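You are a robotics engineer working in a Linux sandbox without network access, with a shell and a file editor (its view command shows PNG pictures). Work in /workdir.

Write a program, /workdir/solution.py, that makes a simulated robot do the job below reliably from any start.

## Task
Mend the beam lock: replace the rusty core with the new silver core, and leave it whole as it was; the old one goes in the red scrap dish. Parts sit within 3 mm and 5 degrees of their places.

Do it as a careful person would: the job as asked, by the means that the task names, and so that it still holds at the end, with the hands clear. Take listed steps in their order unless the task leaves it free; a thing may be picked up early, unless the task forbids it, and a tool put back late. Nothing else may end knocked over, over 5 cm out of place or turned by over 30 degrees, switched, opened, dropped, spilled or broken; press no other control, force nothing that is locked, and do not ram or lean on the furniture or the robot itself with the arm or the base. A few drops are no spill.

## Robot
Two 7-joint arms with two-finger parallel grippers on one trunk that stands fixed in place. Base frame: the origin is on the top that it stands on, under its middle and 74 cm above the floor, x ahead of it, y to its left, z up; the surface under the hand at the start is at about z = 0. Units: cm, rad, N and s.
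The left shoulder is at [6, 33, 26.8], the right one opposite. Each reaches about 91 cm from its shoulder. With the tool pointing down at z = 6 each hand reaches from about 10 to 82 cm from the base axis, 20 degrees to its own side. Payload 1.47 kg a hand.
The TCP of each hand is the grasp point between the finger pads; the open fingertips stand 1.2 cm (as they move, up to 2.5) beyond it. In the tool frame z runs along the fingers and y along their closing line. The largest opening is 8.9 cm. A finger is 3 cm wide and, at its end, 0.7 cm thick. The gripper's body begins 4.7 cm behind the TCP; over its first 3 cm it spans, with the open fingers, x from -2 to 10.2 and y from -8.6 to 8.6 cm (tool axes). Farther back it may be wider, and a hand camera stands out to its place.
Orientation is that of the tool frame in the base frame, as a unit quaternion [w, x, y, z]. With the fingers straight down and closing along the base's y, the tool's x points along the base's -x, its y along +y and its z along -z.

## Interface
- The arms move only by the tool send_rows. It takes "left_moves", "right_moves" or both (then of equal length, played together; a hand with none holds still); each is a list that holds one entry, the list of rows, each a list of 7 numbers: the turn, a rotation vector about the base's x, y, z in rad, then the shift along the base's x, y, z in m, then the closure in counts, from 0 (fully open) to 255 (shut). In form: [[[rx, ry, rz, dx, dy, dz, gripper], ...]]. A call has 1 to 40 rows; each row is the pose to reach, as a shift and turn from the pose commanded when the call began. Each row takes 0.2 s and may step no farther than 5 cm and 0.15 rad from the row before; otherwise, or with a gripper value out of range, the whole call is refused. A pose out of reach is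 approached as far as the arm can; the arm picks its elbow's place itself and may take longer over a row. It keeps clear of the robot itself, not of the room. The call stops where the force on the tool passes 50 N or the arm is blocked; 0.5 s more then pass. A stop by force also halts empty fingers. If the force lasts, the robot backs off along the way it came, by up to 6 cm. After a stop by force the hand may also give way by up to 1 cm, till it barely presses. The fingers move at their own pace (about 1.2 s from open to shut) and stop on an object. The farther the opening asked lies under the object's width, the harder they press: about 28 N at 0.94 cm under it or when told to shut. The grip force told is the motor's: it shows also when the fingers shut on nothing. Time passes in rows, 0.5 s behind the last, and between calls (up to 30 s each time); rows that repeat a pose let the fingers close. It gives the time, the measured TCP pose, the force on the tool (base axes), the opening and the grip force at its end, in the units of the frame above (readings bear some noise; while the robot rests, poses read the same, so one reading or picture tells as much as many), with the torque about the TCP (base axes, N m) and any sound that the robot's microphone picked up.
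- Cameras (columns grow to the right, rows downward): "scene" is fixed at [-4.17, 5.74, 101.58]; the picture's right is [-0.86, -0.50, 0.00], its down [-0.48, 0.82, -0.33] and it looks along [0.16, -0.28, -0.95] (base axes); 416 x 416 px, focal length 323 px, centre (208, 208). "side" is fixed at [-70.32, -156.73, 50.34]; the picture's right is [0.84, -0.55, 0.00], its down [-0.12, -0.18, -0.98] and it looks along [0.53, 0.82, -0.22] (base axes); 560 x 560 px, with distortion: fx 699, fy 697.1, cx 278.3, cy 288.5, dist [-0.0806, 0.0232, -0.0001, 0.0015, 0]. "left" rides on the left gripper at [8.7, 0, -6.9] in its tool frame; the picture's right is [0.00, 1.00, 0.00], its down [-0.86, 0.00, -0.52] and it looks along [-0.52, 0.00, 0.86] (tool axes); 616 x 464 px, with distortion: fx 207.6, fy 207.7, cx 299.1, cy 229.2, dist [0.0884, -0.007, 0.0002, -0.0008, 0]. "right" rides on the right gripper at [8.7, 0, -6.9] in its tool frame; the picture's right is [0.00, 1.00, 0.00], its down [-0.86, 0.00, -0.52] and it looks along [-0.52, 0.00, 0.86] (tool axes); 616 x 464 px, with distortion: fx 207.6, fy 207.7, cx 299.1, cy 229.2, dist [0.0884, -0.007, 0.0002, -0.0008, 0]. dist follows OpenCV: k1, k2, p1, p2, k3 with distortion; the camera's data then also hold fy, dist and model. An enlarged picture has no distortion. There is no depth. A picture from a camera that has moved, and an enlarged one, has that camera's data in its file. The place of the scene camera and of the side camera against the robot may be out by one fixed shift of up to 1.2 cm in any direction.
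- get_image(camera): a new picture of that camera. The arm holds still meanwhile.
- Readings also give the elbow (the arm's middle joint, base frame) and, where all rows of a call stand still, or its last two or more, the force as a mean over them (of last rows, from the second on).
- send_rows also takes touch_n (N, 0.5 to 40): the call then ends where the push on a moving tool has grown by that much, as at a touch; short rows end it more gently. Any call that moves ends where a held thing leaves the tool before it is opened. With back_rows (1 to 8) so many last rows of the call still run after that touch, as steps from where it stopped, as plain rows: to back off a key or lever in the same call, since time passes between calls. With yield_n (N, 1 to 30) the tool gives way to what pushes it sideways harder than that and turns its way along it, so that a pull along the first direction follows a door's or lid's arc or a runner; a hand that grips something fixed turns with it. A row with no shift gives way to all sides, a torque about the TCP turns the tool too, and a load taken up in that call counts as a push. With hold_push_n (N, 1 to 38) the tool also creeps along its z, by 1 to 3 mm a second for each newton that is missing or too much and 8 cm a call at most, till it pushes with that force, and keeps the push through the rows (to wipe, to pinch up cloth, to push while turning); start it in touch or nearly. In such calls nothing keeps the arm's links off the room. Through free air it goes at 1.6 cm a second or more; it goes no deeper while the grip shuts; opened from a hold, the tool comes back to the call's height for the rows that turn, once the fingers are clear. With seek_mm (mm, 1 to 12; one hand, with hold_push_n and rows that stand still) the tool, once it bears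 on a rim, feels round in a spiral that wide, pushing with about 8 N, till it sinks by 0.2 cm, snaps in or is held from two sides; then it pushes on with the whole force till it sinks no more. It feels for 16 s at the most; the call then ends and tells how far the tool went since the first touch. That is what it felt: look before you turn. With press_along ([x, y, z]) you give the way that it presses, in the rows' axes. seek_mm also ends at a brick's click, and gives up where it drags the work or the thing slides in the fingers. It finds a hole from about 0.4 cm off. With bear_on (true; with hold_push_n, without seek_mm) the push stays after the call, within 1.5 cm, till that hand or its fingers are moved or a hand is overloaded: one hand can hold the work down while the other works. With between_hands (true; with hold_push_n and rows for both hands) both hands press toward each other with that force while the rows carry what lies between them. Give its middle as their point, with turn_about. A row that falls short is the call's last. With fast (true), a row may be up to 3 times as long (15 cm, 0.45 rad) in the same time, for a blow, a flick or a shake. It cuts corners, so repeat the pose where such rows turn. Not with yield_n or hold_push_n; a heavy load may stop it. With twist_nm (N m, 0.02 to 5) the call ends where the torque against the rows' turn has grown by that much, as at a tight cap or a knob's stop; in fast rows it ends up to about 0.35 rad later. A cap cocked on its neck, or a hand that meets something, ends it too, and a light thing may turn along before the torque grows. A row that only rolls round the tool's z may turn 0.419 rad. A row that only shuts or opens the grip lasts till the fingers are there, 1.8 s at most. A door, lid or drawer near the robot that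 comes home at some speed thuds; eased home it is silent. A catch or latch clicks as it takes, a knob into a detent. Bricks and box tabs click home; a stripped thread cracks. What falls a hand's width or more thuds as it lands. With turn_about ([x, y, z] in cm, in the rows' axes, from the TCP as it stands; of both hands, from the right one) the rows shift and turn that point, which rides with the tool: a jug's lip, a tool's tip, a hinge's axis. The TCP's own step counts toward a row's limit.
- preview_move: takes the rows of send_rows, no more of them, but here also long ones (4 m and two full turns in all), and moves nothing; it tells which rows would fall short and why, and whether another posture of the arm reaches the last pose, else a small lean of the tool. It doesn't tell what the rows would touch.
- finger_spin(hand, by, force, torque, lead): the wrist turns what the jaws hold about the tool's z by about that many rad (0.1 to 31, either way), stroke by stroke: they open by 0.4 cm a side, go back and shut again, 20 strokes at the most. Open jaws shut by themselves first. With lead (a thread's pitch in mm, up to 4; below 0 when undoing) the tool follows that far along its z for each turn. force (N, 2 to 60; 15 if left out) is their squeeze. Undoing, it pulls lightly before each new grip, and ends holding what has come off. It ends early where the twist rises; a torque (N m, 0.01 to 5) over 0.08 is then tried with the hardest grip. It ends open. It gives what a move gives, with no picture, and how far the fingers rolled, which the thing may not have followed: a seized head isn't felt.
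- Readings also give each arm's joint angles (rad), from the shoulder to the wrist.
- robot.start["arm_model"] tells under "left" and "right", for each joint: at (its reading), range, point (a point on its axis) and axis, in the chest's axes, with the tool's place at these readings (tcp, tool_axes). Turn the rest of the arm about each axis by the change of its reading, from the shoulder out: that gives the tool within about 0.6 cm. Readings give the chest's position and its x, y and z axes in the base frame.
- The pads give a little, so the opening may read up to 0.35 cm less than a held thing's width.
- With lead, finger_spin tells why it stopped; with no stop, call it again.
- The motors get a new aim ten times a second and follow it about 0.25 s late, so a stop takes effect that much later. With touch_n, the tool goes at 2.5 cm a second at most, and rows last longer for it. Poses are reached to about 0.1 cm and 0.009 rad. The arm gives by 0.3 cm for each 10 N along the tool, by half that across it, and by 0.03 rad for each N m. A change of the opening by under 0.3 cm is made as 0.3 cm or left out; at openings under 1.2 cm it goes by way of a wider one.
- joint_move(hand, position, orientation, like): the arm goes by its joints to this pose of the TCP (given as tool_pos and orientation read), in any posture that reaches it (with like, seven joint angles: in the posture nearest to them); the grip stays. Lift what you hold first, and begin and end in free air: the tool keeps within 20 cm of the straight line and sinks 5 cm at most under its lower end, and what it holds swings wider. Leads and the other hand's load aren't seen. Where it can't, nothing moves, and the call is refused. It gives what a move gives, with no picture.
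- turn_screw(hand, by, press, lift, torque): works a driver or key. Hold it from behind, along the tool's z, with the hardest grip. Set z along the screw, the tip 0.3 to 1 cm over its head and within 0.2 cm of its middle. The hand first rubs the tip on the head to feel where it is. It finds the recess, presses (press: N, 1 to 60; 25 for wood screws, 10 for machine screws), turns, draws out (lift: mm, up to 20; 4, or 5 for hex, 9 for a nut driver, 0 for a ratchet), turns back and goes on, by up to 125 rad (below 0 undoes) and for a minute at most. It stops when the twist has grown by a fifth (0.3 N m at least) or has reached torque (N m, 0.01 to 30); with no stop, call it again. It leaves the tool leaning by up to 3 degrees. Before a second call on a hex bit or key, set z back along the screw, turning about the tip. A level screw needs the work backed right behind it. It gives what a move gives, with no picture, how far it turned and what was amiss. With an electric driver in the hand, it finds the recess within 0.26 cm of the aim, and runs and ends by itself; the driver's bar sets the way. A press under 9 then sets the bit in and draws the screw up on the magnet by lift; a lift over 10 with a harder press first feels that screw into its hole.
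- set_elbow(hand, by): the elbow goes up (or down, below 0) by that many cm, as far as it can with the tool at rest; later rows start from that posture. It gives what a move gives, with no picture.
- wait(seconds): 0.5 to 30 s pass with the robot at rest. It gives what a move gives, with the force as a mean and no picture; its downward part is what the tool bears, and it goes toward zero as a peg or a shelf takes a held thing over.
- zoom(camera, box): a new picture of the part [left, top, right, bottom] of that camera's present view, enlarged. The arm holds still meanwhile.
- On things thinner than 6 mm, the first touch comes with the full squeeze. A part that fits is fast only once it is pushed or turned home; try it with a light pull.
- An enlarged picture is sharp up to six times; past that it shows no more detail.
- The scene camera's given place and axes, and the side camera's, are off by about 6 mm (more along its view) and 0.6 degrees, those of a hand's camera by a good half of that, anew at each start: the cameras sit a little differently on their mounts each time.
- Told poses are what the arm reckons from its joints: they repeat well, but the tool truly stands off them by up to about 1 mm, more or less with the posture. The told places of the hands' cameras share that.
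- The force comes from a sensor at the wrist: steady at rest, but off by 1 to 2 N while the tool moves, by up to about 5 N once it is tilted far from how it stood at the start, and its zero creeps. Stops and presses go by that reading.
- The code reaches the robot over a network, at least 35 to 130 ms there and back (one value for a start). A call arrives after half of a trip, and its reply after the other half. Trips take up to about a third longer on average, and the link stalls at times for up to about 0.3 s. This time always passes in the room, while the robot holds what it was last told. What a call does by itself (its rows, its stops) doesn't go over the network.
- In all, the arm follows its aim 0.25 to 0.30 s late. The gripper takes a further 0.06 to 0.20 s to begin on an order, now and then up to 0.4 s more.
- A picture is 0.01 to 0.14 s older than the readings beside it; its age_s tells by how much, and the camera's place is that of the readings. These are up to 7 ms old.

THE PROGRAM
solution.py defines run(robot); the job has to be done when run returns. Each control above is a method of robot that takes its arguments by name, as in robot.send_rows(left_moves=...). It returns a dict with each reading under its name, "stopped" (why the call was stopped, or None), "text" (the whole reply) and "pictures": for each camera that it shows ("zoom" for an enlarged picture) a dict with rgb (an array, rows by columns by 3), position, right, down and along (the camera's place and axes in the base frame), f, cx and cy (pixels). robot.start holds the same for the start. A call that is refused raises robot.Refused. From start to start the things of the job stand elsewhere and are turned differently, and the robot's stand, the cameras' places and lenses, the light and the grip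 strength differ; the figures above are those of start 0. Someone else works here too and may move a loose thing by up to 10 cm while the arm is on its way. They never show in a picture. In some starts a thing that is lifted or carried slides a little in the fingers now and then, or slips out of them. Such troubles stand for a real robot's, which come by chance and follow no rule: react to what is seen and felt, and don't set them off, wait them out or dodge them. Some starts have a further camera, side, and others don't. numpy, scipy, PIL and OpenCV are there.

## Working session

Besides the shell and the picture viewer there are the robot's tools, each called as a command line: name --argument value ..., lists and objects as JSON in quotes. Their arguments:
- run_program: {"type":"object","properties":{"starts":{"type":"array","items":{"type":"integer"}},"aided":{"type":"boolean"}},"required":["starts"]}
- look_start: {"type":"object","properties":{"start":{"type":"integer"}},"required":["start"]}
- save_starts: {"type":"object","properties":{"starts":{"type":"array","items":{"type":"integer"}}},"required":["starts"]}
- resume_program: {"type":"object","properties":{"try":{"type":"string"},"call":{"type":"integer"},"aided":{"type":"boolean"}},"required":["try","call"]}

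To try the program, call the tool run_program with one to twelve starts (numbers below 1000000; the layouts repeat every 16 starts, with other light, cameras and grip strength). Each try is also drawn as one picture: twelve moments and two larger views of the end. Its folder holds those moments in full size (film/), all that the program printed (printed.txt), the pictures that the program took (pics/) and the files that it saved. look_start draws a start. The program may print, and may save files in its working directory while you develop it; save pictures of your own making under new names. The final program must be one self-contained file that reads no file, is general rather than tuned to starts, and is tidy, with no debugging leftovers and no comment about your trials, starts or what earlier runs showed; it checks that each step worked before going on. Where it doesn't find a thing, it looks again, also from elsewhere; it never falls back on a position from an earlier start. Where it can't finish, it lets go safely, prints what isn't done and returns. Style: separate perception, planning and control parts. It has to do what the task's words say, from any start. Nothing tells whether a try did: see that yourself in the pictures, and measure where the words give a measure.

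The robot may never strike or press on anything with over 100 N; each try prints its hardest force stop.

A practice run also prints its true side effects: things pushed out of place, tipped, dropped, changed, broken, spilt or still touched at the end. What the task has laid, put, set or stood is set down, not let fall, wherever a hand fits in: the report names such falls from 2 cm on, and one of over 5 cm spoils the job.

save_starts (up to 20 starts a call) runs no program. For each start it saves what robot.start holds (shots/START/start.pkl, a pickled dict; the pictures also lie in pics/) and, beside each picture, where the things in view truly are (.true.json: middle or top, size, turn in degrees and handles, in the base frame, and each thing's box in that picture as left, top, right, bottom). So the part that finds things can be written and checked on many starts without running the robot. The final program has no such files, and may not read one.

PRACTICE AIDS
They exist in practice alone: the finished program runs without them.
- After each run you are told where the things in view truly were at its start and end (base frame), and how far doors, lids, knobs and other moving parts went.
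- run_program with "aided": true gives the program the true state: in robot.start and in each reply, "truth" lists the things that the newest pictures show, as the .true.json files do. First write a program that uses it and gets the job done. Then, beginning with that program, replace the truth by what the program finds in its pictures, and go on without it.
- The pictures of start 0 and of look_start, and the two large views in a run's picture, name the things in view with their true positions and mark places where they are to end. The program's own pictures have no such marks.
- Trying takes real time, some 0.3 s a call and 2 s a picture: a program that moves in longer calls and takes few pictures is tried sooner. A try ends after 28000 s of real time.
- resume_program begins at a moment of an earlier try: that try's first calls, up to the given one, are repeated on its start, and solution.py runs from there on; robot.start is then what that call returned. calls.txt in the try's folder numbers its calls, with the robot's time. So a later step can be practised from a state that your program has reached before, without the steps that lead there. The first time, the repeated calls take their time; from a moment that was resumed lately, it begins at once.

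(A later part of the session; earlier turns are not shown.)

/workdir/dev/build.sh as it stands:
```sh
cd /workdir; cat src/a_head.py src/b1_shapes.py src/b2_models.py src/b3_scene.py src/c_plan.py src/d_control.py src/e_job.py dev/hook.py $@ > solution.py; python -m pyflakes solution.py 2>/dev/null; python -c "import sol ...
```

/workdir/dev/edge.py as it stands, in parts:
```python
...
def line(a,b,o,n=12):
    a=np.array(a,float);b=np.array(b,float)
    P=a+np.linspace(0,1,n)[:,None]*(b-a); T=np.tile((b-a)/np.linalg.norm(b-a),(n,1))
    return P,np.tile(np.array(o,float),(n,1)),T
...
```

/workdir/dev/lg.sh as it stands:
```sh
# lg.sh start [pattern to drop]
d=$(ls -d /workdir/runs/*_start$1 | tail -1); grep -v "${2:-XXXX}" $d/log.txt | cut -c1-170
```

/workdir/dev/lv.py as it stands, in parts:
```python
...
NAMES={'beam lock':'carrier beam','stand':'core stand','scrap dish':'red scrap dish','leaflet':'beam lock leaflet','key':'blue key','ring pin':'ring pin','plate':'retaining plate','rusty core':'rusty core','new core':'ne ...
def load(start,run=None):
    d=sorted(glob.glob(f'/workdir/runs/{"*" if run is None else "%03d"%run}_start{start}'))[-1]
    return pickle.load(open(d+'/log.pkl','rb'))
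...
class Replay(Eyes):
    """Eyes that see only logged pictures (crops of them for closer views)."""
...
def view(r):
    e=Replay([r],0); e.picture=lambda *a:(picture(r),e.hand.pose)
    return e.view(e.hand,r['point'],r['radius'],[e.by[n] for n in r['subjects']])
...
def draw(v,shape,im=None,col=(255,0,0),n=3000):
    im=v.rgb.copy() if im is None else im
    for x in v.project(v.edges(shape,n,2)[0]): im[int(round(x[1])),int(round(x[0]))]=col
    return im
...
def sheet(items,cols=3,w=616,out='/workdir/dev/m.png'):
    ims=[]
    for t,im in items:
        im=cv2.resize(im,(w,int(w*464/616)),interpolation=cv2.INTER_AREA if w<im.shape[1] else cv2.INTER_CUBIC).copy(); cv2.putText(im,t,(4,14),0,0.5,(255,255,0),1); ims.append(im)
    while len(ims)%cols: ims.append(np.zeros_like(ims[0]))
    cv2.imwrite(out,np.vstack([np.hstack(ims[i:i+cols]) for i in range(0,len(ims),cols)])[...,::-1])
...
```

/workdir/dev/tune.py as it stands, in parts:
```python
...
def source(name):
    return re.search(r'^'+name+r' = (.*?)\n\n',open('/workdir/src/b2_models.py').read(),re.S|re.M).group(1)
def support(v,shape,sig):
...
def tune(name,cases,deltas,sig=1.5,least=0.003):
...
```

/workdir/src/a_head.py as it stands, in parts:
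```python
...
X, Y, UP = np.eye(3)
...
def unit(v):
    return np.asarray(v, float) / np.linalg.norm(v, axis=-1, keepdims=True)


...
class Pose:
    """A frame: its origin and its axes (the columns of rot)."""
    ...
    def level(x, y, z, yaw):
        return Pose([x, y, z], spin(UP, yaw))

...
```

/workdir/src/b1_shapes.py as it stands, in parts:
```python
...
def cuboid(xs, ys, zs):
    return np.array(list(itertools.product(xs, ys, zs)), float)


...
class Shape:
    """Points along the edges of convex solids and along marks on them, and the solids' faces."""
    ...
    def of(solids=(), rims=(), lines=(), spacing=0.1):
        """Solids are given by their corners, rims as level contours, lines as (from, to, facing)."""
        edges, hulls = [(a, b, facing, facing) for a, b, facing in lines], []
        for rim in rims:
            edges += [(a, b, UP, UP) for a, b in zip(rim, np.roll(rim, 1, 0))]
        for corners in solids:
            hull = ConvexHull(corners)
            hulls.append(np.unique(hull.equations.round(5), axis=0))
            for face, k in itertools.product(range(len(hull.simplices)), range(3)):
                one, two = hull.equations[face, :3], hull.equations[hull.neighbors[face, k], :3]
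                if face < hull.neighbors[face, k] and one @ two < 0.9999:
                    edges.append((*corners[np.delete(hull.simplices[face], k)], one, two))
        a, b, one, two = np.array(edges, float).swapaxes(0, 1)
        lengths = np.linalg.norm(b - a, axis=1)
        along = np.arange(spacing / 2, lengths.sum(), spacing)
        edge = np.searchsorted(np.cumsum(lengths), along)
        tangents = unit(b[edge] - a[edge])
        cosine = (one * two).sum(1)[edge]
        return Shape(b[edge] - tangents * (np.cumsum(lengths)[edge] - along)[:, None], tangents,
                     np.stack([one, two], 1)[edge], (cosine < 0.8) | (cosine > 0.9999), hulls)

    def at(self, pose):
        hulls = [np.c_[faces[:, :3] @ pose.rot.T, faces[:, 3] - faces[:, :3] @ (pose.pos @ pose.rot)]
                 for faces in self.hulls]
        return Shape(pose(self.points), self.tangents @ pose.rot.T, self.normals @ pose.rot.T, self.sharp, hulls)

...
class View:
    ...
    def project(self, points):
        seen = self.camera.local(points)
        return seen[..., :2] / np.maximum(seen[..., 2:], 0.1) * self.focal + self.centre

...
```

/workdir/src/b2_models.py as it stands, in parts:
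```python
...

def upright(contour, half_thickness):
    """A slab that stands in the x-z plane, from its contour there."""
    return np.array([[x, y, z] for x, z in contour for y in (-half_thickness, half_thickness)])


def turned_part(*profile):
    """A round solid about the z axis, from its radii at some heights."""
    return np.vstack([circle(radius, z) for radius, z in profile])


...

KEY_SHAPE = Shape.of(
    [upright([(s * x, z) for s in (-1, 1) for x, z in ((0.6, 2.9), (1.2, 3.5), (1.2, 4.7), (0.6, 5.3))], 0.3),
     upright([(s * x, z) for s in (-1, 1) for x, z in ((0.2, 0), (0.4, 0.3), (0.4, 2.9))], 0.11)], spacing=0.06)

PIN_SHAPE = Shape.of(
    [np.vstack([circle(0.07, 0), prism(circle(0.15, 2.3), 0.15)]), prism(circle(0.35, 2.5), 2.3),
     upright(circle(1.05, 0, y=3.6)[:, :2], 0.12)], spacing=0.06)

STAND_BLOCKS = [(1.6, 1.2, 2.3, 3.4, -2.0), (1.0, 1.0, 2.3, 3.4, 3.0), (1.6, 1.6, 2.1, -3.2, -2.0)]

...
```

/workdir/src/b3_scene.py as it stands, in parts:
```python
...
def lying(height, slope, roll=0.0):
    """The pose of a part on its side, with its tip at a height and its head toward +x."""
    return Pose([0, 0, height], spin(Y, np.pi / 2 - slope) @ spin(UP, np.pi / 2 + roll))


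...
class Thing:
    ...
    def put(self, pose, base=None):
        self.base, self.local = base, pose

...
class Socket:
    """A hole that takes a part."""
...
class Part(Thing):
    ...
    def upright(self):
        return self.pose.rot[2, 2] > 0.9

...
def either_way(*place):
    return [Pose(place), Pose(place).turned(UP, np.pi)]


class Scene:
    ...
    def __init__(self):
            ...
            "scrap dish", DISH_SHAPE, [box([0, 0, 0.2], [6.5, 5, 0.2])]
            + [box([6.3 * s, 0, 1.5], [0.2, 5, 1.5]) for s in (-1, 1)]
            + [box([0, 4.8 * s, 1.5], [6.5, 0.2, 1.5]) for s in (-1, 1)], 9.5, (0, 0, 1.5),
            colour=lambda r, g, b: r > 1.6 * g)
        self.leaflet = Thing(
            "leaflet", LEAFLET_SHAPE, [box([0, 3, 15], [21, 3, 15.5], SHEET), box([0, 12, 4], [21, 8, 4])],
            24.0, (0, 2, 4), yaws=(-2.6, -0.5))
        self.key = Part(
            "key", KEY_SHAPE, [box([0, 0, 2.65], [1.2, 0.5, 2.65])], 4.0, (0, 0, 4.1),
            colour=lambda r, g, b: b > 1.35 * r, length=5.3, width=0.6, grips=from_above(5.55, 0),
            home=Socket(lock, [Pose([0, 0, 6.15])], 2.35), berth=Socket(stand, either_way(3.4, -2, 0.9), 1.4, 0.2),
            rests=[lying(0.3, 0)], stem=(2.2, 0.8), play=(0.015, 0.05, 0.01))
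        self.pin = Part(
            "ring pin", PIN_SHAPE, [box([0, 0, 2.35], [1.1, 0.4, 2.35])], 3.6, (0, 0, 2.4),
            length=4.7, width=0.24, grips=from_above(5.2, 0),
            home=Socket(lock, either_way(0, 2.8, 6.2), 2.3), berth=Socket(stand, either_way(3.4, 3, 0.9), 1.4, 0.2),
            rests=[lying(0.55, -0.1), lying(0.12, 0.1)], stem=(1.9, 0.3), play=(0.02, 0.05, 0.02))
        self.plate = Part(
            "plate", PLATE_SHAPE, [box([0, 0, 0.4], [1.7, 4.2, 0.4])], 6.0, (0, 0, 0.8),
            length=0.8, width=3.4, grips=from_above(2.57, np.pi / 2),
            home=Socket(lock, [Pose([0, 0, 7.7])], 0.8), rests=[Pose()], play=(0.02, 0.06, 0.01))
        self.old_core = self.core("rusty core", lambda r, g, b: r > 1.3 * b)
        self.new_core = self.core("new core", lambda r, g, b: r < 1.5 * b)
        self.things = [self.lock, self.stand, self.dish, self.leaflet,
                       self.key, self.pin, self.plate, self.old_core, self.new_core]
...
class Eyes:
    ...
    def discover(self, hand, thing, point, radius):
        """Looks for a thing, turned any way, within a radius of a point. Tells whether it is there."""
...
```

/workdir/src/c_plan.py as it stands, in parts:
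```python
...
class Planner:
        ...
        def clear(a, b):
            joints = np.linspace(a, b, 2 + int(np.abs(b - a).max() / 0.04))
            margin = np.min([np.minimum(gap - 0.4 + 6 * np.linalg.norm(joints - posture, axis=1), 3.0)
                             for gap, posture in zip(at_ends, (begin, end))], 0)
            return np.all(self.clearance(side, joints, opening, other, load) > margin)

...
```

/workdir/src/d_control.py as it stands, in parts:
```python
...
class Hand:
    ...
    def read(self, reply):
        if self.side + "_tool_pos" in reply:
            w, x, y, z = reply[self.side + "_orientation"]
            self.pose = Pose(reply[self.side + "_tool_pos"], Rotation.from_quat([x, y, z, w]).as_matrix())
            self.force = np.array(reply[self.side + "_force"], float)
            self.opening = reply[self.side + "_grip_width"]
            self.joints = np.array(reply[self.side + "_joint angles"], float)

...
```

```bash
cd /workdir; sh dev/lg.sh 3 'discover'; echo ------; sh dev/lg.sh 6 'discover'
```

```text
collect
   by joints right None [-0.95 -0.56  0.4   2.09  0.21  1.57  2.53] [ 0.94 -0.65 -0.07  2.2  -0.04  1.59 -2.25] 0.84
  calibrated right 0.93 [-0.2  -0.21  0.26]
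   glided left 16 [-0. -0.  0. -0. -0.  0.  0.]
  calibrated left 0.84 [ 0.07  0.34 -0.42]
   by joints right None [ 2.3   0.38 -2.34  1.75  0.04  1.55 -2.3 ] [ 0.78 -1.18 -0.48  2.27 -0.48  1.96 -2.75] 0.81
   by joints right None [ 0.78 -1.18 -0.48  2.27 -0.48  1.96 -2.75] [ 1.34  0.19 -0.05  1.72  0.01  1.24 -1.85] 0.84
   worth -1.0 0.82
   worth -1.0 0.82
   by joints left None [ 2.37  0.36 -2.38  1.75  0.02  1.55 -2.9 ] [ 2.17  0.27 -1.02  2.    0.28  1.01  2.73] 0.82
   [14] locate l beam lock 0.64 err [0.02 0.01] yaw -0.5 tilt 0.0/0
  pulled key left [ 0.2  0.3 -1.2] 
   worth -1.0 0.84
   glided left 42 [ 0.    0.    0.   -0.    0.01  0.01 -0.  ]
   [15] hold l key 0.77 err [ 0.04 -0.07 -0.03] yaw -0.6 tilt 2.8/0
   worth 0.47 0.8
   worth 0.45 0.8
   worth 0.44 0.8
   by joints right None [ 2.3   0.39 -2.34  1.75  0.04  1.55 -1.88] [ 1.48 -0.61 -1.49  2.78 -2.08 -0.73  0.65] 0.8
side view 16 {'name': 'blue key', 'centre': [26.0, 0.1, 21.1], 'size': [2.4, 0.6, 5.3], 'yaw': 0.0, 'tilt': 0, 'foot_top_z': [18.5, 23.7]}
   by joints left key [ 2.29 -0.67 -1.04  2.26 -0.58  1.31 -1.61] [ 1.72  0.77 -1.59  2.28 -2.24 -1.09 -0.4 ] 0.84
   refused it found no way there; nothing moved [ 2.08 -0.07 -0.93  2.17 -1.1   0.4  -1.31] [ 2.15  0.15 -1.18  2.09 -1.71 -0.26 -1.01]
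   refused it found no way there; nothing moved [ 2.08 -0.07 -0.93  2.17 -1.1   0.4  -1.31] [ 1.99  0.26 -1.22  2.14 -1.71 -0.3  -0.94]
   refused it found no way there; nothing moved [ 2.08 -0.07 -0.93  2.17 -1.1   0.4  -1.31] [ 1.99  0.38 -1.36  2.28 -1.73 -0.55 -0.61]
   refused it found no way there; nothing moved [ 2.08 -0.07 -0.93  2.17 -1.1   0.4  -1.31] [ 1.86  0.37 -1.24  2.23 -1.8  -0.58 -1.24]
   by joints left key [ 2.08 -0.07 -0.93  2.17 -1.1   0.4  -1.31] [ 1.42  0.27 -1.02  2.2  -2.82 -0.82  0.2 ] 0.8
   refused it found no way there; nothing moved [ 2.08 -0.07 -0.93  2.17 -1.1   0.4  -1.31] [ 1.78  0.08 -0.95  2.18 -1.95 -0.19 -0.57]
   refused it found no way there; nothing moved [ 2.08 -0.07 -0.93  2.17 -1.1   0.4  -1.31] [ 1.8   0.08 -0.98  2.17 -1.91 -0.19 -0.58]
   refused it found no way there; nothing moved [ 2.08 -0.07 -0.93  2.17 -1.1   0.4  -1.31] [ 1.79  0.08 -0.96  2.19 -1.91 -0.18 -0.64]
   refused it found no way there; nothing moved [ 2.08 -0.07 -0.93  2.17 -1.1   0.4  -1.31] [ 1.81  0.08 -0.96  2.15 -1.97 -0.21 -0.6 ]
   by joints left key [ 2.08 -0.07 -0.93  2.17 -1.1   0.4  -1.31] [-1.42 -0.77  1.55  2.28 -2.24 -1.09 -0.4 ] 0.84
   refused it found no way there; nothing moved [ 0.74 -0.33  0.03  2.23 -1.5  -0.19 -1.  ] [ 0.11 -0.45  0.48  2.24 -1.75 -0.47 -0.81]
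  bare 0.0 17
  set down key [ 0.02 -0.03 -0.11]
the key isn't seen where it was set down
lying {'name': 'blue key', 'centre': [33.6, 16.2, 2.6], 'size': [2.4, 0.6, 5.3], 'yaw': 0.0, 'tilt': 1, 'foot_top_z': [0.0, 5.3]}
   glided left 5 [ 0.  0.  0.  0. -0.  0. -0.]
view 21
   glided left 14 [-0.  0. -0. -0. -0. -0.  0.]
view 22
   glided left 38 [ 0.    0.   -0.01  0.    0.   -0.   -0.01]
view 23
   glided left 14 [ 0.01 -0.   -0.01 -0.    0.   -0.    0.  ]
view 24
   glided left 20 [-0.03 -0.07 -0.02  0.01  0.05 -0.05 -0.07]
view 25
   glided left 16 [ 0.01 -0.02 -0.03 -0.    0.03 -0.02 -0.01]
   [26] locate l beam lock 0.69 err [-0.01  0.06] yaw -0.3 tilt 0.0/0
  pulled ring pin left [-0.2  0.3 -2.4] 
   by joints left ring pin [-1.43 -1.03  1.88  1.25 -2.19 -1.49 -0.84] [-1.52  0.34  2.6   2.3  -0.19  1.14 -1.95] 0.84
   refused it found no way there; nothing moved [-1.44 -0.7   2.05  1.52 -1.65 -0.83 -1.15] [-1.52 -0.3   2.33  1.8  -1.21 -0.11 -1.44]
   refused it found no way there; nothing moved [-1.57 -0.33  1.85  1.62 -1.48 -0.85 -1.26] [-1.59 -0.06  2.23  1.84 -0.98 -0.01 -1.57]
   refused it found no way there; nothing moved [-1.57 -0.33  1.85  1.62 -1.48 -0.85 -1.26] [-1.54 -0.08  2.16  1.87 -1.11 -0.13 -1.64]
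   refused it found no way there; nothing moved [-1.57 -0.33  1.85  1.62 -1.48 -0.85 -1.26] [-1.56 -0.07  2.16  1.86 -0.97 -0.09 -1.58]
   by joints left ring pin [-1.57 -0.33  1.85  1.62 -1.48 -0.85 -1.26] [ 0.87 -0.29  0.14  2.3   0.04  1.13 -2.15] 0.84
   [27] hold l ring pin 0.67 err [-0.13  0.08  0.14] yaw 0.6 tilt 0.5/0
   by joints right None [ 2.26  0.4  -2.32  1.75  0.07  1.55  0.55] [ 1.54 -0.59 -1.58  2.8  -2.04 -0.74  0.55] 0.8
side view 28 {'name': 'ring pin', 'centre': [26.1, 0.0, 21.1], 'size': [2.2, 0.7, 4.7], 'yaw': 0.0, 'tilt': 0, 'foot_top_z': [18.7, 23.4]}
   by joints left ring pin [ 0.86 -0.29  0.15  2.3   0.05  1.13 -2.15] [ 0.4  -0.38  0.34  2.74  0.18  0.76 -2.55] 0.8
  bare 0.0 29
  set down ring pin [-0.02  0.04  0.17]
lying {'name': 'ring pin', 'centre': [29.9, 14.6, 0.4], 'size': [2.2, 0.7, 4.7], 'yaw': -42.0, 'tilt': 97, 'foot_top_z': [-0.3, 1.1]}
   glided left 5 [ 0.01  0.   -0.01 -0.    0.    0.    0.  ]
view 34
   glided left 14 [-0.01 -0.01  0.01  0.    0.02 -0.   -0.01]
view 35
   glided right 35 [-0.01 -0.    0.   -0.   -0.    0.01 -0.  ]
view 36
   glided left 46 [ 0.   -0.02 -0.   -0.   -0.01 -0.01  0.01]
view 37
   glided left 20 [-0.    0.01  0.   -0.    0.    0.   -0.  ]
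view 38
------
collect
   jm None [-0.6  -0.01  0.6   0.   -0.01 -0.   -0.  ]
   jm None [-0.37 -0.    0.38  0.   -0.01  0.    0.01]
   glided right 16 [ 0.02 -0.01 -0.01  0.   -0.01 -0.    0.01]
  calibrated right 0.91 [0.01 0.15 0.26]
   glided left 16 [-0.01  0.01  0.    0.    0.01  0.   -0.01]
  calibrated left 0.88 [ 0.09  0.14 -0.01]
   worth -1.0 0.79
   worth -1.0 0.79
   worth -1.0 0.79
   by joints left None [ 2.86  0.92 -2.53  2.16  0.48  1.77 -2.92] [ 2.86  1.3  -2.82  2.74  0.31  1.68 -0.15] 0.79
   by joints left None [ 2.77  1.33 -2.78  2.73  0.35  1.71 -0.23] [ 0.86 -0.24  0.47  2.42  0.14  0.94  2.7 ] 0.83
   [12] locate l beam lock 0.71 err [ 0.01 -0.01] yaw -0.2 tilt 0.0/0
  pulled key left [-1.1  0.3 -1. ] 
   glided left 40 [-0.03  0.    0.02 -0.    0.01 -0.   -0.01]
   [13] hold l key 0.68 err [-0.06  0.02  0.05] yaw -0.3 tilt 2.6/0
   worth 0.43 0.8
   worth 0.42 0.8
   worth 0.41 0.8
   by joints right None [ 2.3   0.39 -2.34  1.76  0.05  1.55 -2.05] [ 1.47 -0.61 -1.49  2.78 -2.08 -0.74  0.65] 0.8
side view 14 {'name': 'blue key', 'centre': [26.0, 0.0, 21.0], 'size': [2.4, 0.6, 5.3], 'yaw': 0.0, 'tilt': 0, 'foot_top_z': [18.4, 23.7]}
   glided left 43 [-0.08  0.    0.08 -0.   -0.01  0.    0.  ]
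  bare 0.0 15
  set down key [ 0.02 -0.05 -0.01]
the key isn't seen where it was set down
lying {'name': 'blue key', 'centre': [29.5, -17.2, 0.3], 'size': [2.4, 0.6, 5.3], 'yaw': -2.0, 'tilt': 90, 'foot_top_z': [0.0, 0.6]}
   glided left 41 [-0.01  0.    0.01  0.   -0.01  0.    0.01]
view 17
   glided left 14 [-0.01  0.    0.02  0.   -0.01  0.    0.01]
view 18
   glided left 14 [ 0.01  0.   -0.01 -0.    0.01  0.   -0.01]
view 19
   worth 0.6 0.82
   worth 0.53 0.82
   glided right 42 [-0.18  0.22  0.17 -0.03  0.21  0.19 -0.16]
view 20
   by joints left None [ 2.26  0.41 -2.31  1.75  0.07  1.55  1.07] [ 1.32  0.29 -0.21  1.7   0.07  1.16 -2.05] 0.84
view 21
   glided left 39 [-0.11 -0.    0.1   0.01  0.02 -0.   -0.02]
   [22] locate l beam lock 0.77 err [0.02 0.01] yaw -0.2 tilt 0.0/0
  pulled ring pin left [ 0.6 -0.3 -2.3] 
   glided left 40 [ 0.01 -0.01 -0.01  0.   -0.01  0.    0.  ]
   [23] hold l ring pin 0.8 err [ 0.31  0.05 -0.13] yaw 0.3 tilt 10.1/0
   worth 0.45 0.8
   worth 0.44 0.8
   worth 0.42 0.8
   by joints right None [ 2.29  0.39 -2.33  1.75  0.05  1.55 -1.74] [ 1.57 -0.6  -1.62  2.79 -2.05 -0.73  0.55] 0.8
side view 24 {'name': 'ring pin', 'centre': [26.1, 0.0, 21.1], 'size': [2.2, 0.7, 4.7], 'yaw': 0.0, 'tilt': 0, 'foot_top_z': [18.8, 23.4]}
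   glided left 43 [-0.12 -0.    0.12 -0.   -0.02 -0.    0.01]
  bare 0.0 25
  set down ring pin [-0.07 -0.01 -0.1 ]
lying {'name': 'ring pin', 'centre': [28.7, -6.1, 0.4], 'size': [2.2, 0.7, 4.7], 'yaw': -53.0, 'tilt': 97, 'foot_top_z': [-0.3, 1.1]}
   glided left 41 [ 0.   -0.   -0.    0.    0.   -0.01 -0.  ]
view 28
   glided left 14 [ 0.01  0.   -0.01 -0.   -0.    0.    0.  ]
view 29
   glided right 28 [-0.03  0.11  0.01 -0.01  0.08  0.08 -0.06]
view 30
   worth -1.0 0.84
   worth -1.0 0.84
   worth -1.0 0.84
   by joints left None [ 2.28  0.4  -2.33  1.75  0.06  1.55 -0.65] [ 1.42  0.17 -0.38  2.29  0.1   0.7   2.55] 0.84
view 31
   glided left 44 [-0.22  0.    0.21  0.    0.01 -0.   -0.01]
view 32
```

```bash
cd /workdir && python dev/lv.py 3: 16n 28n 34n 6: 17n 18n 29n
```

```text
(no output)
```

View /workdir/dev/m.png

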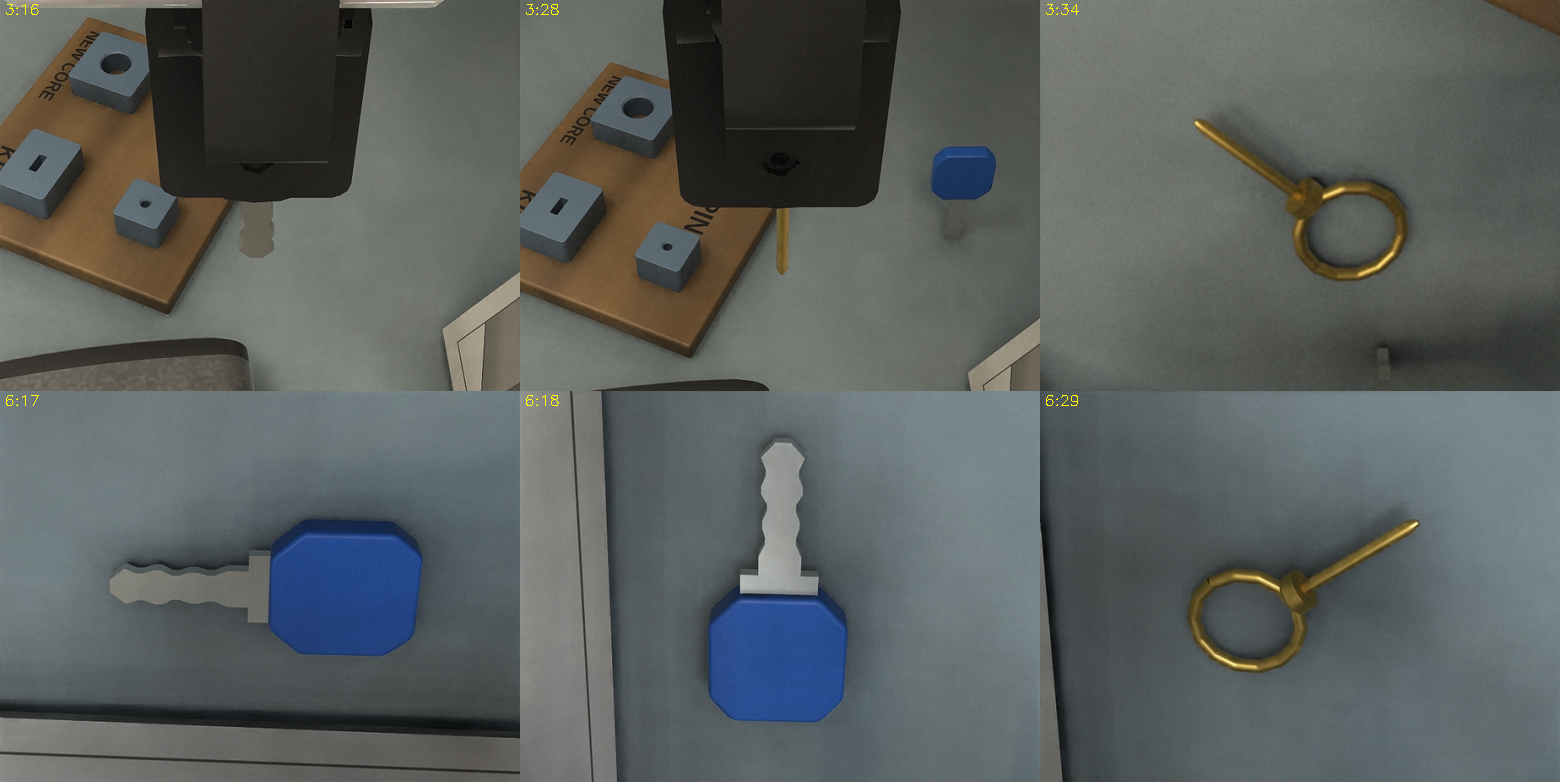

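```bash
cd /workdir/dev && cat > x.py <<'E'
from lv import *
def rect(L,i,name,z,flip,tiltz=0):
    r=L[i]; v=view(r); t=r['truth'][NAMES[name]]; print(i,t)
    F=Pose.level(*t['centre'][:2],z,np.radians(t['yaw'])+flip)
    u,w=np.meshgrid(np.arange(-300,300)/100,np.arange(-150,150)/100)
    P=F(np.stack([w,u,u*tiltz],-1).reshape(-1,3)); px=v.project(P).reshape(300,600,2).astype(np.float32)
    im=cv2.remap(v.rgb,px,None,cv2.INTER_CUBIC); im=cv2.resize(im,None,fx=1.3,fy=1.3)
    for k in np.arange(-3,3.1,0.5): cv2.line(im,(int((k+3)*130),0),(int((k+3)*130),12 if k%1 else 390),(255,255,0),1)
    for k in np.arange(-1.5,1.6,0.5): cv2.line(im,(0,int((k+1.5)*130)),(12 if k%1 else 780,int((k+1.5)*130)),(255,255,0),1)
    return im
L=load(6);M=load(3)
ims=[rect(L,17,'key',0.41,0),rect(L,18,'key',0.6,0),rect(L,28,'ring pin',0.39,0,0.12),rect(L,29,'ring pin',0.39,0,-0.12),rect(M,34,'ring pin',0.39,0,0.12),rect(M,35,'ring pin',0.39,0,-0.12)]
cv2.imwrite('m.png',np.vstack([np.hstack(ims[i:i+2]) for i in (0,2,4)])[...,::-1])
E
python x.py
```

```text
17 {'name': 'blue key', 'centre': [29.5, -17.2, 0.3], 'size': [2.4, 0.6, 5.3], 'yaw': -2.0, 'tilt': 90, 'foot_top_z': [0.0, 0.6]}
18 {'name': 'blue key', 'centre': [29.5, -17.2, 0.3], 'size': [2.4, 0.6, 5.3], 'yaw': -2.0, 'tilt': 90, 'foot_top_z': [0.0, 0.6]}
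28 {'name': 'ring pin', 'centre': [28.7, -6.1, 0.4], 'size': [2.2, 0.7, 4.7], 'yaw': -53.0, 'tilt': 97, 'foot_top_z': [-0.3, 1.1]}
29 {'name': 'ring pin', 'centre': [28.7, -6.1, 0.4], 'size': [2.2, 0.7, 4.7], 'yaw': -53.0, 'tilt': 97, 'foot_top_z': [-0.3, 1.1]}
34 {'name': 'ring pin', 'centre': [29.9, 14.6, 0.4], 'size': [2.2, 0.7, 4.7], 'yaw': -42.0, 'tilt': 97, 'foot_top_z': [-0.3, 1.1]}
35 {'name': 'ring pin', 'centre': [29.9, 14.6, 0.4], 'size': [2.2, 0.7, 4.7], 'yaw': -42.0, 'tilt': 97, 'foot_top_z': [-0.3, 1.1]}
```

View /workdir/dev/m.png

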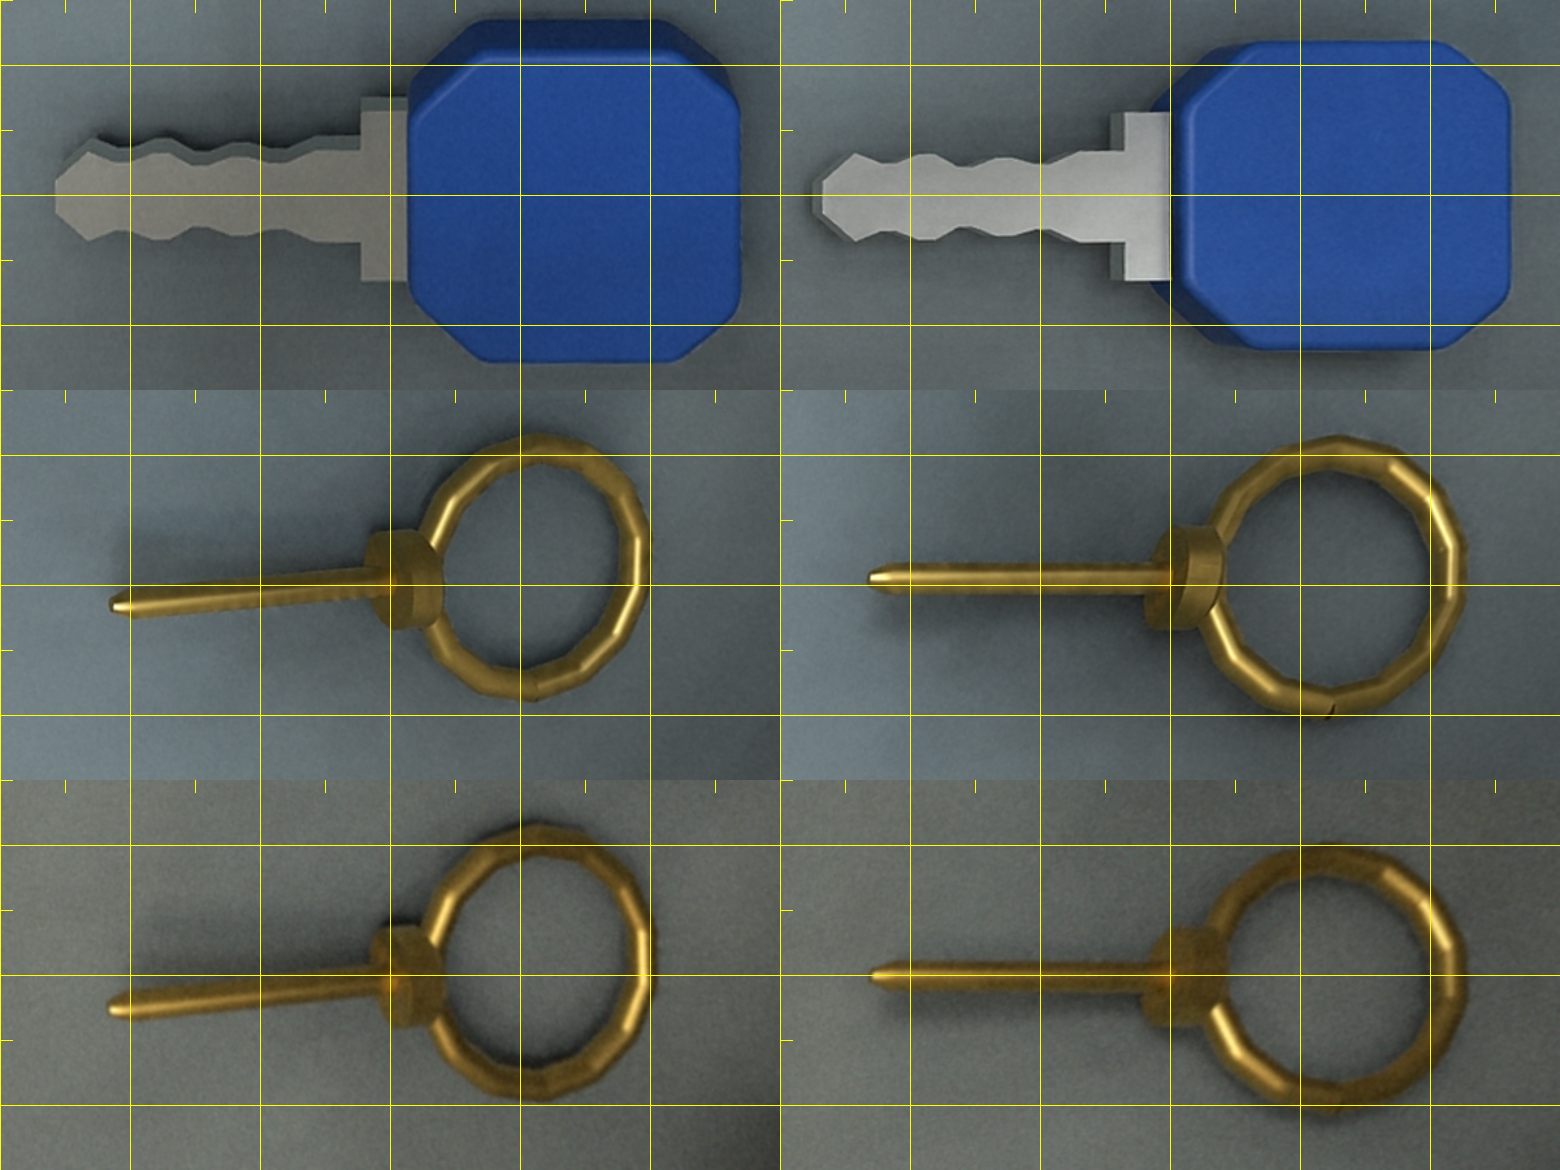

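```bash
cd /workdir && python - <<'E'
p='src/b2_models.py'; s=open(p).read()
a=s.index("def upright(contour"); b=s.index("def turned_part")
s=s[:a]+'''def slab(half_thickness, *profile):
    """A flat solid that stands in the x-z plane, from its half widths at some heights."""
    return np.vstack([cuboid((-half, half), (-half_thickness, half_thickness), [z]) for half, z in profile])


def hoop(radius, wire, z):
    """A ring of wire that stands in the x-z plane."""
    around, over = (angles.ravel() for angles in np.meshgrid(np.arange(96) * np.pi / 48, np.arange(12) * np.pi / 6))

    def normal(around, over):
        return np.c_[np.cos(over) * np.cos(around), np.sin(over), np.cos(over) * np.sin(around)]

    points = radius * normal(around, 0 * over) + wire * normal(around, over) + z * UP
    along, across = (Shape(points, unit(np.cross(*pair)), np.stack(pair, 1), np.zeros(len(points), bool), [])
                     for pair in [(normal(around, over - 0.26), normal(around, over + 0.26)),
                                  (normal(around - 0.033, over + 0.01), normal(around + 0.033, over + 0.01))])
    return along + across


'''+s[b:]
a=s.index("KEY_SHAPE = "); b=s.index("STAND_BLOCKS = ")
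s=s[:a]+'''KEY_SHAPE = Shape.of(
    [slab(0.11, (0.1, 0.0), (0.34, 0.25), (0.27, 0.5)), slab(0.11, (0.3, 0.5), (0.3, 2.35)), slab(0.11, (0.65, 2.35), (0.65, 2.7)),
     slab(0.3, (0.72, 2.7), (1.19, 3.2), (1.19, 4.8), (0.72, 5.28))], spacing=0.06)

PIN_SHAPE = Shape.of(
    [turned_part((0.05, 0.0), (0.12, 0.18), (0.12, 2.3)), turned_part((0.36, 2.3), (0.36, 2.55))],
    spacing=0.04) + hoop(0.97, 0.115, 3.58)

'''+s[b:]
open(p,'w').write(s)
p='src/b3_scene.py'; s=open(p).read()
s=s.replace("rests=[lying(0.55, -0.1), lying(0.12, 0.1)], stem=(1.9, 0.3)","rests=[lying(0.66, -0.12), lying(0.1, 0.11)], stem=(1.9, 0.24)")
s=s.replace("home=Socket(lock, either_way(0, 2.8, 6.2), 2.3)","home=Socket(lock, [Pose([0, 2.8, 6.2])], 2.3)")
s=s.replace("rests=[lying(0.3, 0)], stem=(2.2, 0.8)","rests=[lying(0.3, 0)], stem=(2.2, 0.68)")
open(p,'w').write(s)
E
cd dev && cat > t8.py <<'E'
from tune import *
import lv
def err(r,part):
    t=r['truth'][NAMES[part.name]]; p=part.pose
    return f"{p([0,0,part.length/2])-t['centre']} yaw {(np.degrees(p.yaw)-t['yaw']+90)%180-90:.1f} tilt {np.degrees(np.arccos(min(1,p.rot[2,2]))):.1f}/{t['tilt']}"
notes=[]
lv.note=lambda tag,hand,thing,view,pose,support: notes.append((view,pose,support))
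cases={'key':[],'ring pin':[]}; items=[]
for st,ids,name in ((6,range(17,22),'key'),(6,range(28,33),'ring pin'),(3,range(34,39),'ring pin')):
    L=load(st,22)
    for i in ids:
        e=Replay([L[i]],0); part=e.by[name]; part.put(None); notes.clear(); t0=time.time()
        ok=e.discover(e.hand,part,L[i]['point']*[1,1,0],3)
        print(st,i,name,ok,[round(float(n[2]),2) for n in notes],ok and err(L[i],part),round(time.time()-t0,1))
        if ok:
            v=view(L[i]); v.blockers=[]; cases[name].append((v,part.pose))
            if i%5==3: items.append((f'{st}:{i}',draw(v,part.shape.at(part.pose))))
for name,n in (('key','KEY_SHAPE'),('ring pin','PIN_SHAPE')): tune(n,cases[name],[-.06,-.04,-.02,-.01,.01,.02,.04,.06],1.5,0.004)
sheet(items)
E
python t8.py
```

```text
6 17 key True [0.56, 0.43, 0.42] [ 0.05  0.07 -0.08] yaw -0.7 tilt 91.4/90 1.4
6 18 key True [0.58, 0.51, 0.49] [ 0.01  0.05 -0.  ] yaw 0.4 tilt 91.8/90 1.4
6 19 key True [0.55, 0.44, 0.42] [-0.01  0.04 -0.07] yaw 0.7 tilt 91.4/90 1.4
6 20 key True [0.43, 0.55, 0.52] [ 0.1   2.38 -0.07] yaw 0.3 tilt 94.5/90 1.4
6 21 key True [0.67, 0.67, 0.67] [ 0.02  0.07 -0.06] yaw -0.1 tilt 90.4/90 1.4
6 28 ring pin True [0.72, 0.54, 0.39, 0.5, 0.47] [ 0.04  0.06 -0.09] yaw 0.4 tilt 98.2/97 2.7
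6 29 ring pin True [0.72, 0.7, 0.39, 0.52, 0.48] [-0.03  0.1  -0.09] yaw 0.9 tilt 98.1/97 2.7
6 30 ring pin True [0.56, 0.61, 0.56, 0.61, 0.34, 0.47] [ 0.2  -0.28 -0.09] yaw -2.4 tilt 86.4/97 2.5
6 31 ring pin True [0.68, 0.55, 0.69, 0.61, 0.62, 0.58] [-0.    0.07 -0.03] yaw 1.4 tilt 96.9/97 3.0
6 32 ring pin True [0.75, 0.41, 0.62, 0.55, 0.44] [-0.04  0.11 -0.05] yaw 0.9 tilt 98.2/97 1.6
3 34 ring pin True [0.69, 0.69, 0.51] [ 0.08  0.03 -0.07] yaw -0.4 tilt 97.8/97 2.6
3 35 ring pin True [0.69, 0.68, 0.47] [ 0.03  0.05 -0.1 ] yaw -0.4 tilt 98.5/97 2.5
3 36 ring pin True [0.59, 0.53, 0.52, 0.64, 0.51, 0.64] [-0.02  0.13 -0.05] yaw -3.6 tilt 85.6/97 3.1
3 37 ring pin True [0.62, 0.45, 0.44, 0.55, 0.55, 0.43] [ 0.04  0.04 -0.04] yaw 0.5 tilt 97.4/97 3.8
3 38 ring pin True [0.63, 0.45, 0.54, 0.6, 0.49, 0.51] [ 0.01  0.08 -0.06] yaw 0.3 tilt 97.8/97 2.1
KEY_SHAPE base 0.605
   .of(     [slab(0.11, ([0.1], 0.0),  -> 0.16 +0.006
       [slab(0.11, (0.1, [0.0]), (0.34 -> -0.01 +0.006
   ab(0.11, (0.1, 0.0), ([0.34], 0.25), -> 0.35 +0.008
   1, (0.1, 0.0), (0.34, [0.25]), (0.27 -> 0.24 +0.011
    0.0), (0.34, 0.25), ([0.27], 0.5)), -> 0.26 +0.009
    (0.34, 0.25), (0.27, [0.5])), slab -> 0.51 +0.007
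   ), (0.27, 0.5)), slab([0.11], (0.3,  -> 0.1 +0.011
   7, 0.5)), slab(0.11, ([0.3], 0.5),  -> 0.29 +0.009
   5)), slab(0.11, (0.3, [0.5]), (0.3, -> 0.49 +0.009
   ab(0.11, (0.3, 0.5), ([0.3], 2.35)) -> 0.34 +0.020
   11, (0.3, 0.5), (0.3, [2.35])), slab -> 2.36 +0.004
   ), (0.3, 2.35)), slab([0.11], (0.65, -> 0.12 +0.004
   , 2.35)), slab(0.11, ([0.65], 2.35), -> 0.67 +0.007
   (0.11, (0.65, 2.35), ([0.65], 2.7)), -> 0.66 +0.006
    (0.65, 2.35), (0.65, [2.7])),      -> 2.71 +0.006
   .65, 2.7)),      slab([0.3], (0.72, -> 0.29 +0.004
   .7)),      slab(0.3, ([0.72], 2.7),  -> 0.66 +0.011
        slab(0.3, (0.72, [2.7]), (1.19 -> 2.71 +0.007
   ab(0.3, (0.72, 2.7), ([1.19], 3.2),  -> 1.18 +0.010
   , (0.72, 2.7), (1.19, [3.2]), (1.19 -> 3.26 +0.013
   , (1.19, 3.2), (1.19, [4.8]), (0.72 -> 4.74 +0.006
   , (1.19, 4.8), (0.72, [5.28]))], spa -> 5.27 +0.009
PIN_SHAPE base 0.713
   ed_part((0.05, 0.0), ([0.12], 0.18), -> 0.1 +0.024
    0.0), (0.12, 0.18), ([0.12], 2.3)), -> 0.1 +0.028
    spacing=0.04) + hoop([0.97], 0.115, -> 0.96 +0.004
```

```bash
cd /workdir && python - <<'E'
p='src/b1_shapes.py'; s=open(p).read()
s=s.replace('''        """Solids are given by their corners, rims as level contours, lines as (from, to, facing)."""
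        edges, hulls = [(a, b, facing, facing) for a, b, facing in lines], []''','''        """Solids are given by their corners, rims as level contours, lines as (from, to, one facing or two)."""
        edges, hulls = [(a, b, facings[0], facings[-1]) for a, b, *facings in lines], []''')
open(p,'w').write(s)
p='src/b2_models.py'; s=open(p).read()
a=s.index("def slab("); b=s.index("def hoop")
s=s[:a]+'''def slab(half_thickness, *profile):
    """The edges of a flat piece that stands in the x-z plane, from its half widths at some heights."""
    contour = np.array([[-x, 0, z] for x, z in profile[::-1]] + [[x, 0, z] for x, z in profile])
    return [(a + s * half_thickness * Y, b + s * half_thickness * Y, s * Y, unit(np.cross(Y, b - a)))
            for a, b in zip(contour, contour[1:]) for s in (-1, 1)]


'''+s[b:]
a=s.index("KEY_SHAPE = "); b=s.index("STAND_BLOCKS = ")
s=s[:a]+'''KEY_SHAPE = Shape.of(
    [np.vstack([cuboid((inset - x, x - inset), (-y, y), (4 - z + inset, 4 + z - inset))
                for x, z in ((0.68, 1.3), (1.2, 0.78)) for inset, y in ((0.0, 0.2), (0.03, 0.27), (0.1, 0.3))])],
    lines=slab(0.1, (0.12, 0.0), (0.35, 0.25), (0.26, 0.52), (0.34, 0.82), (0.25, 1.1), (0.31, 1.42), (0.25, 1.7),
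               (0.35, 2.0), (0.35, 2.35), (0.65, 2.35), (0.65, 2.7))
    + [([x, -0.1, z], [x, 0.1, z], np.sign(x) * X) for x in (-0.12, 0.12) for z in [0]], spacing=0.04)

PIN_SHAPE = Shape.of(
    [turned_part((0.05, 0.0), (0.1, 0.15), (0.1, 2.3)), turned_part((0.36, 2.3), (0.36, 2.55))],
    spacing=0.04) + hoop(0.96, 0.115, 3.58)

'''+s[b:]
open(p,'w').write(s)
E
cd dev; python t8.py
```

```text
6 17 key True [0.7, 0.52, 0.7] [ 0.03  0.06 -0.04] yaw 0.2 tilt 89.8/90 1.7
6 18 key True [0.73, 0.55, 0.73] [0.01 0.05 0.  ] yaw 0.2 tilt 90.5/90 1.3
6 19 key True [0.74, 0.74, 0.52] [ 0.    0.04 -0.03] yaw 0.5 tilt 90.4/90 1.3
6 20 key True [0.66, 0.59, 0.58] [ 0.01 -0.23 -0.02] yaw 0.1 tilt 89.5/90 1.3
6 21 key True [0.79, 0.79, 0.79] [ 0.    0.07 -0.01] yaw 0.3 tilt 89.4/90 1.3
6 28 ring pin True [0.78, 0.55, 0.38, 0.52, 0.51, 0.34] [ 0.01  0.06 -0.06] yaw 0.4 tilt 98.0/97 2.3
6 29 ring pin True [0.78, 0.78, 0.44, 0.52, 0.53] [-0.02  0.08 -0.06] yaw 0.5 tilt 97.7/97 2.6
6 30 ring pin True [0.76, 0.75, 0.73, 0.62, 0.69, 0.6] [ 0.16 -0.33 -0.08] yaw 0.0 tilt 96.6/97 2.5
6 31 ring pin True [0.72, 0.65, 0.72, 0.64, 0.62, 0.63] [ 0.    0.07 -0.04] yaw 0.8 tilt 97.3/97 2.8
6 32 ring pin True [0.76, 0.43, 0.62, 0.53, 0.55] [-0.    0.09 -0.06] yaw -0.8 tilt 97.9/97 1.5
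3 34 ring pin True [0.75, 0.76, 0.53] [ 0.07  0.03 -0.05] yaw -0.2 tilt 97.4/97 2.4
3 35 ring pin True [0.76, 0.5] [ 0.03  0.03 -0.07] yaw -0.3 tilt 98.3/97 2.1
3 36 ring pin True [0.65, 0.64, 0.62, 0.62, 0.62, 0.47] [-0.03  0.06 -0.01] yaw -0.2 tilt 97.0/97 2.8
3 37 ring pin True [0.71, 0.61, 0.59] [ 0.03  0.01 -0.09] yaw -0.2 tilt 97.1/97 2.5
3 38 ring pin True [0.7, 0.61, 0.5, 0.62] [ 0.02  0.07 -0.06] yaw -0.3 tilt 97.7/97 1.4
KEY_SHAPE base 0.767
           for x, z in (([0.68], 1.3),  -> 0.69 +0.005
     for x, z in ((0.68, [1.3]), (1.2, -> 1.28 +0.018
   n ((0.68, 1.3), (1.2, [0.78])) for i -> 0.79 +0.004
   8)) for inset, y in (([0.0], 0.2),  -> 0.02 +0.026
   or inset, y in ((0.0, [0.2]), (0.03 -> 0.14 +0.013
   n ((0.0, 0.2), (0.03, [0.27]), (0.1, -> 0.28 +0.005
   , (0.03, 0.27), (0.1, [0.3]))])],   -> 0.31 +0.008
PIN_SHAPE base 0.781
    spacing=0.04) + hoop([0.96], 0.115, -> 0.95 +0.012
```

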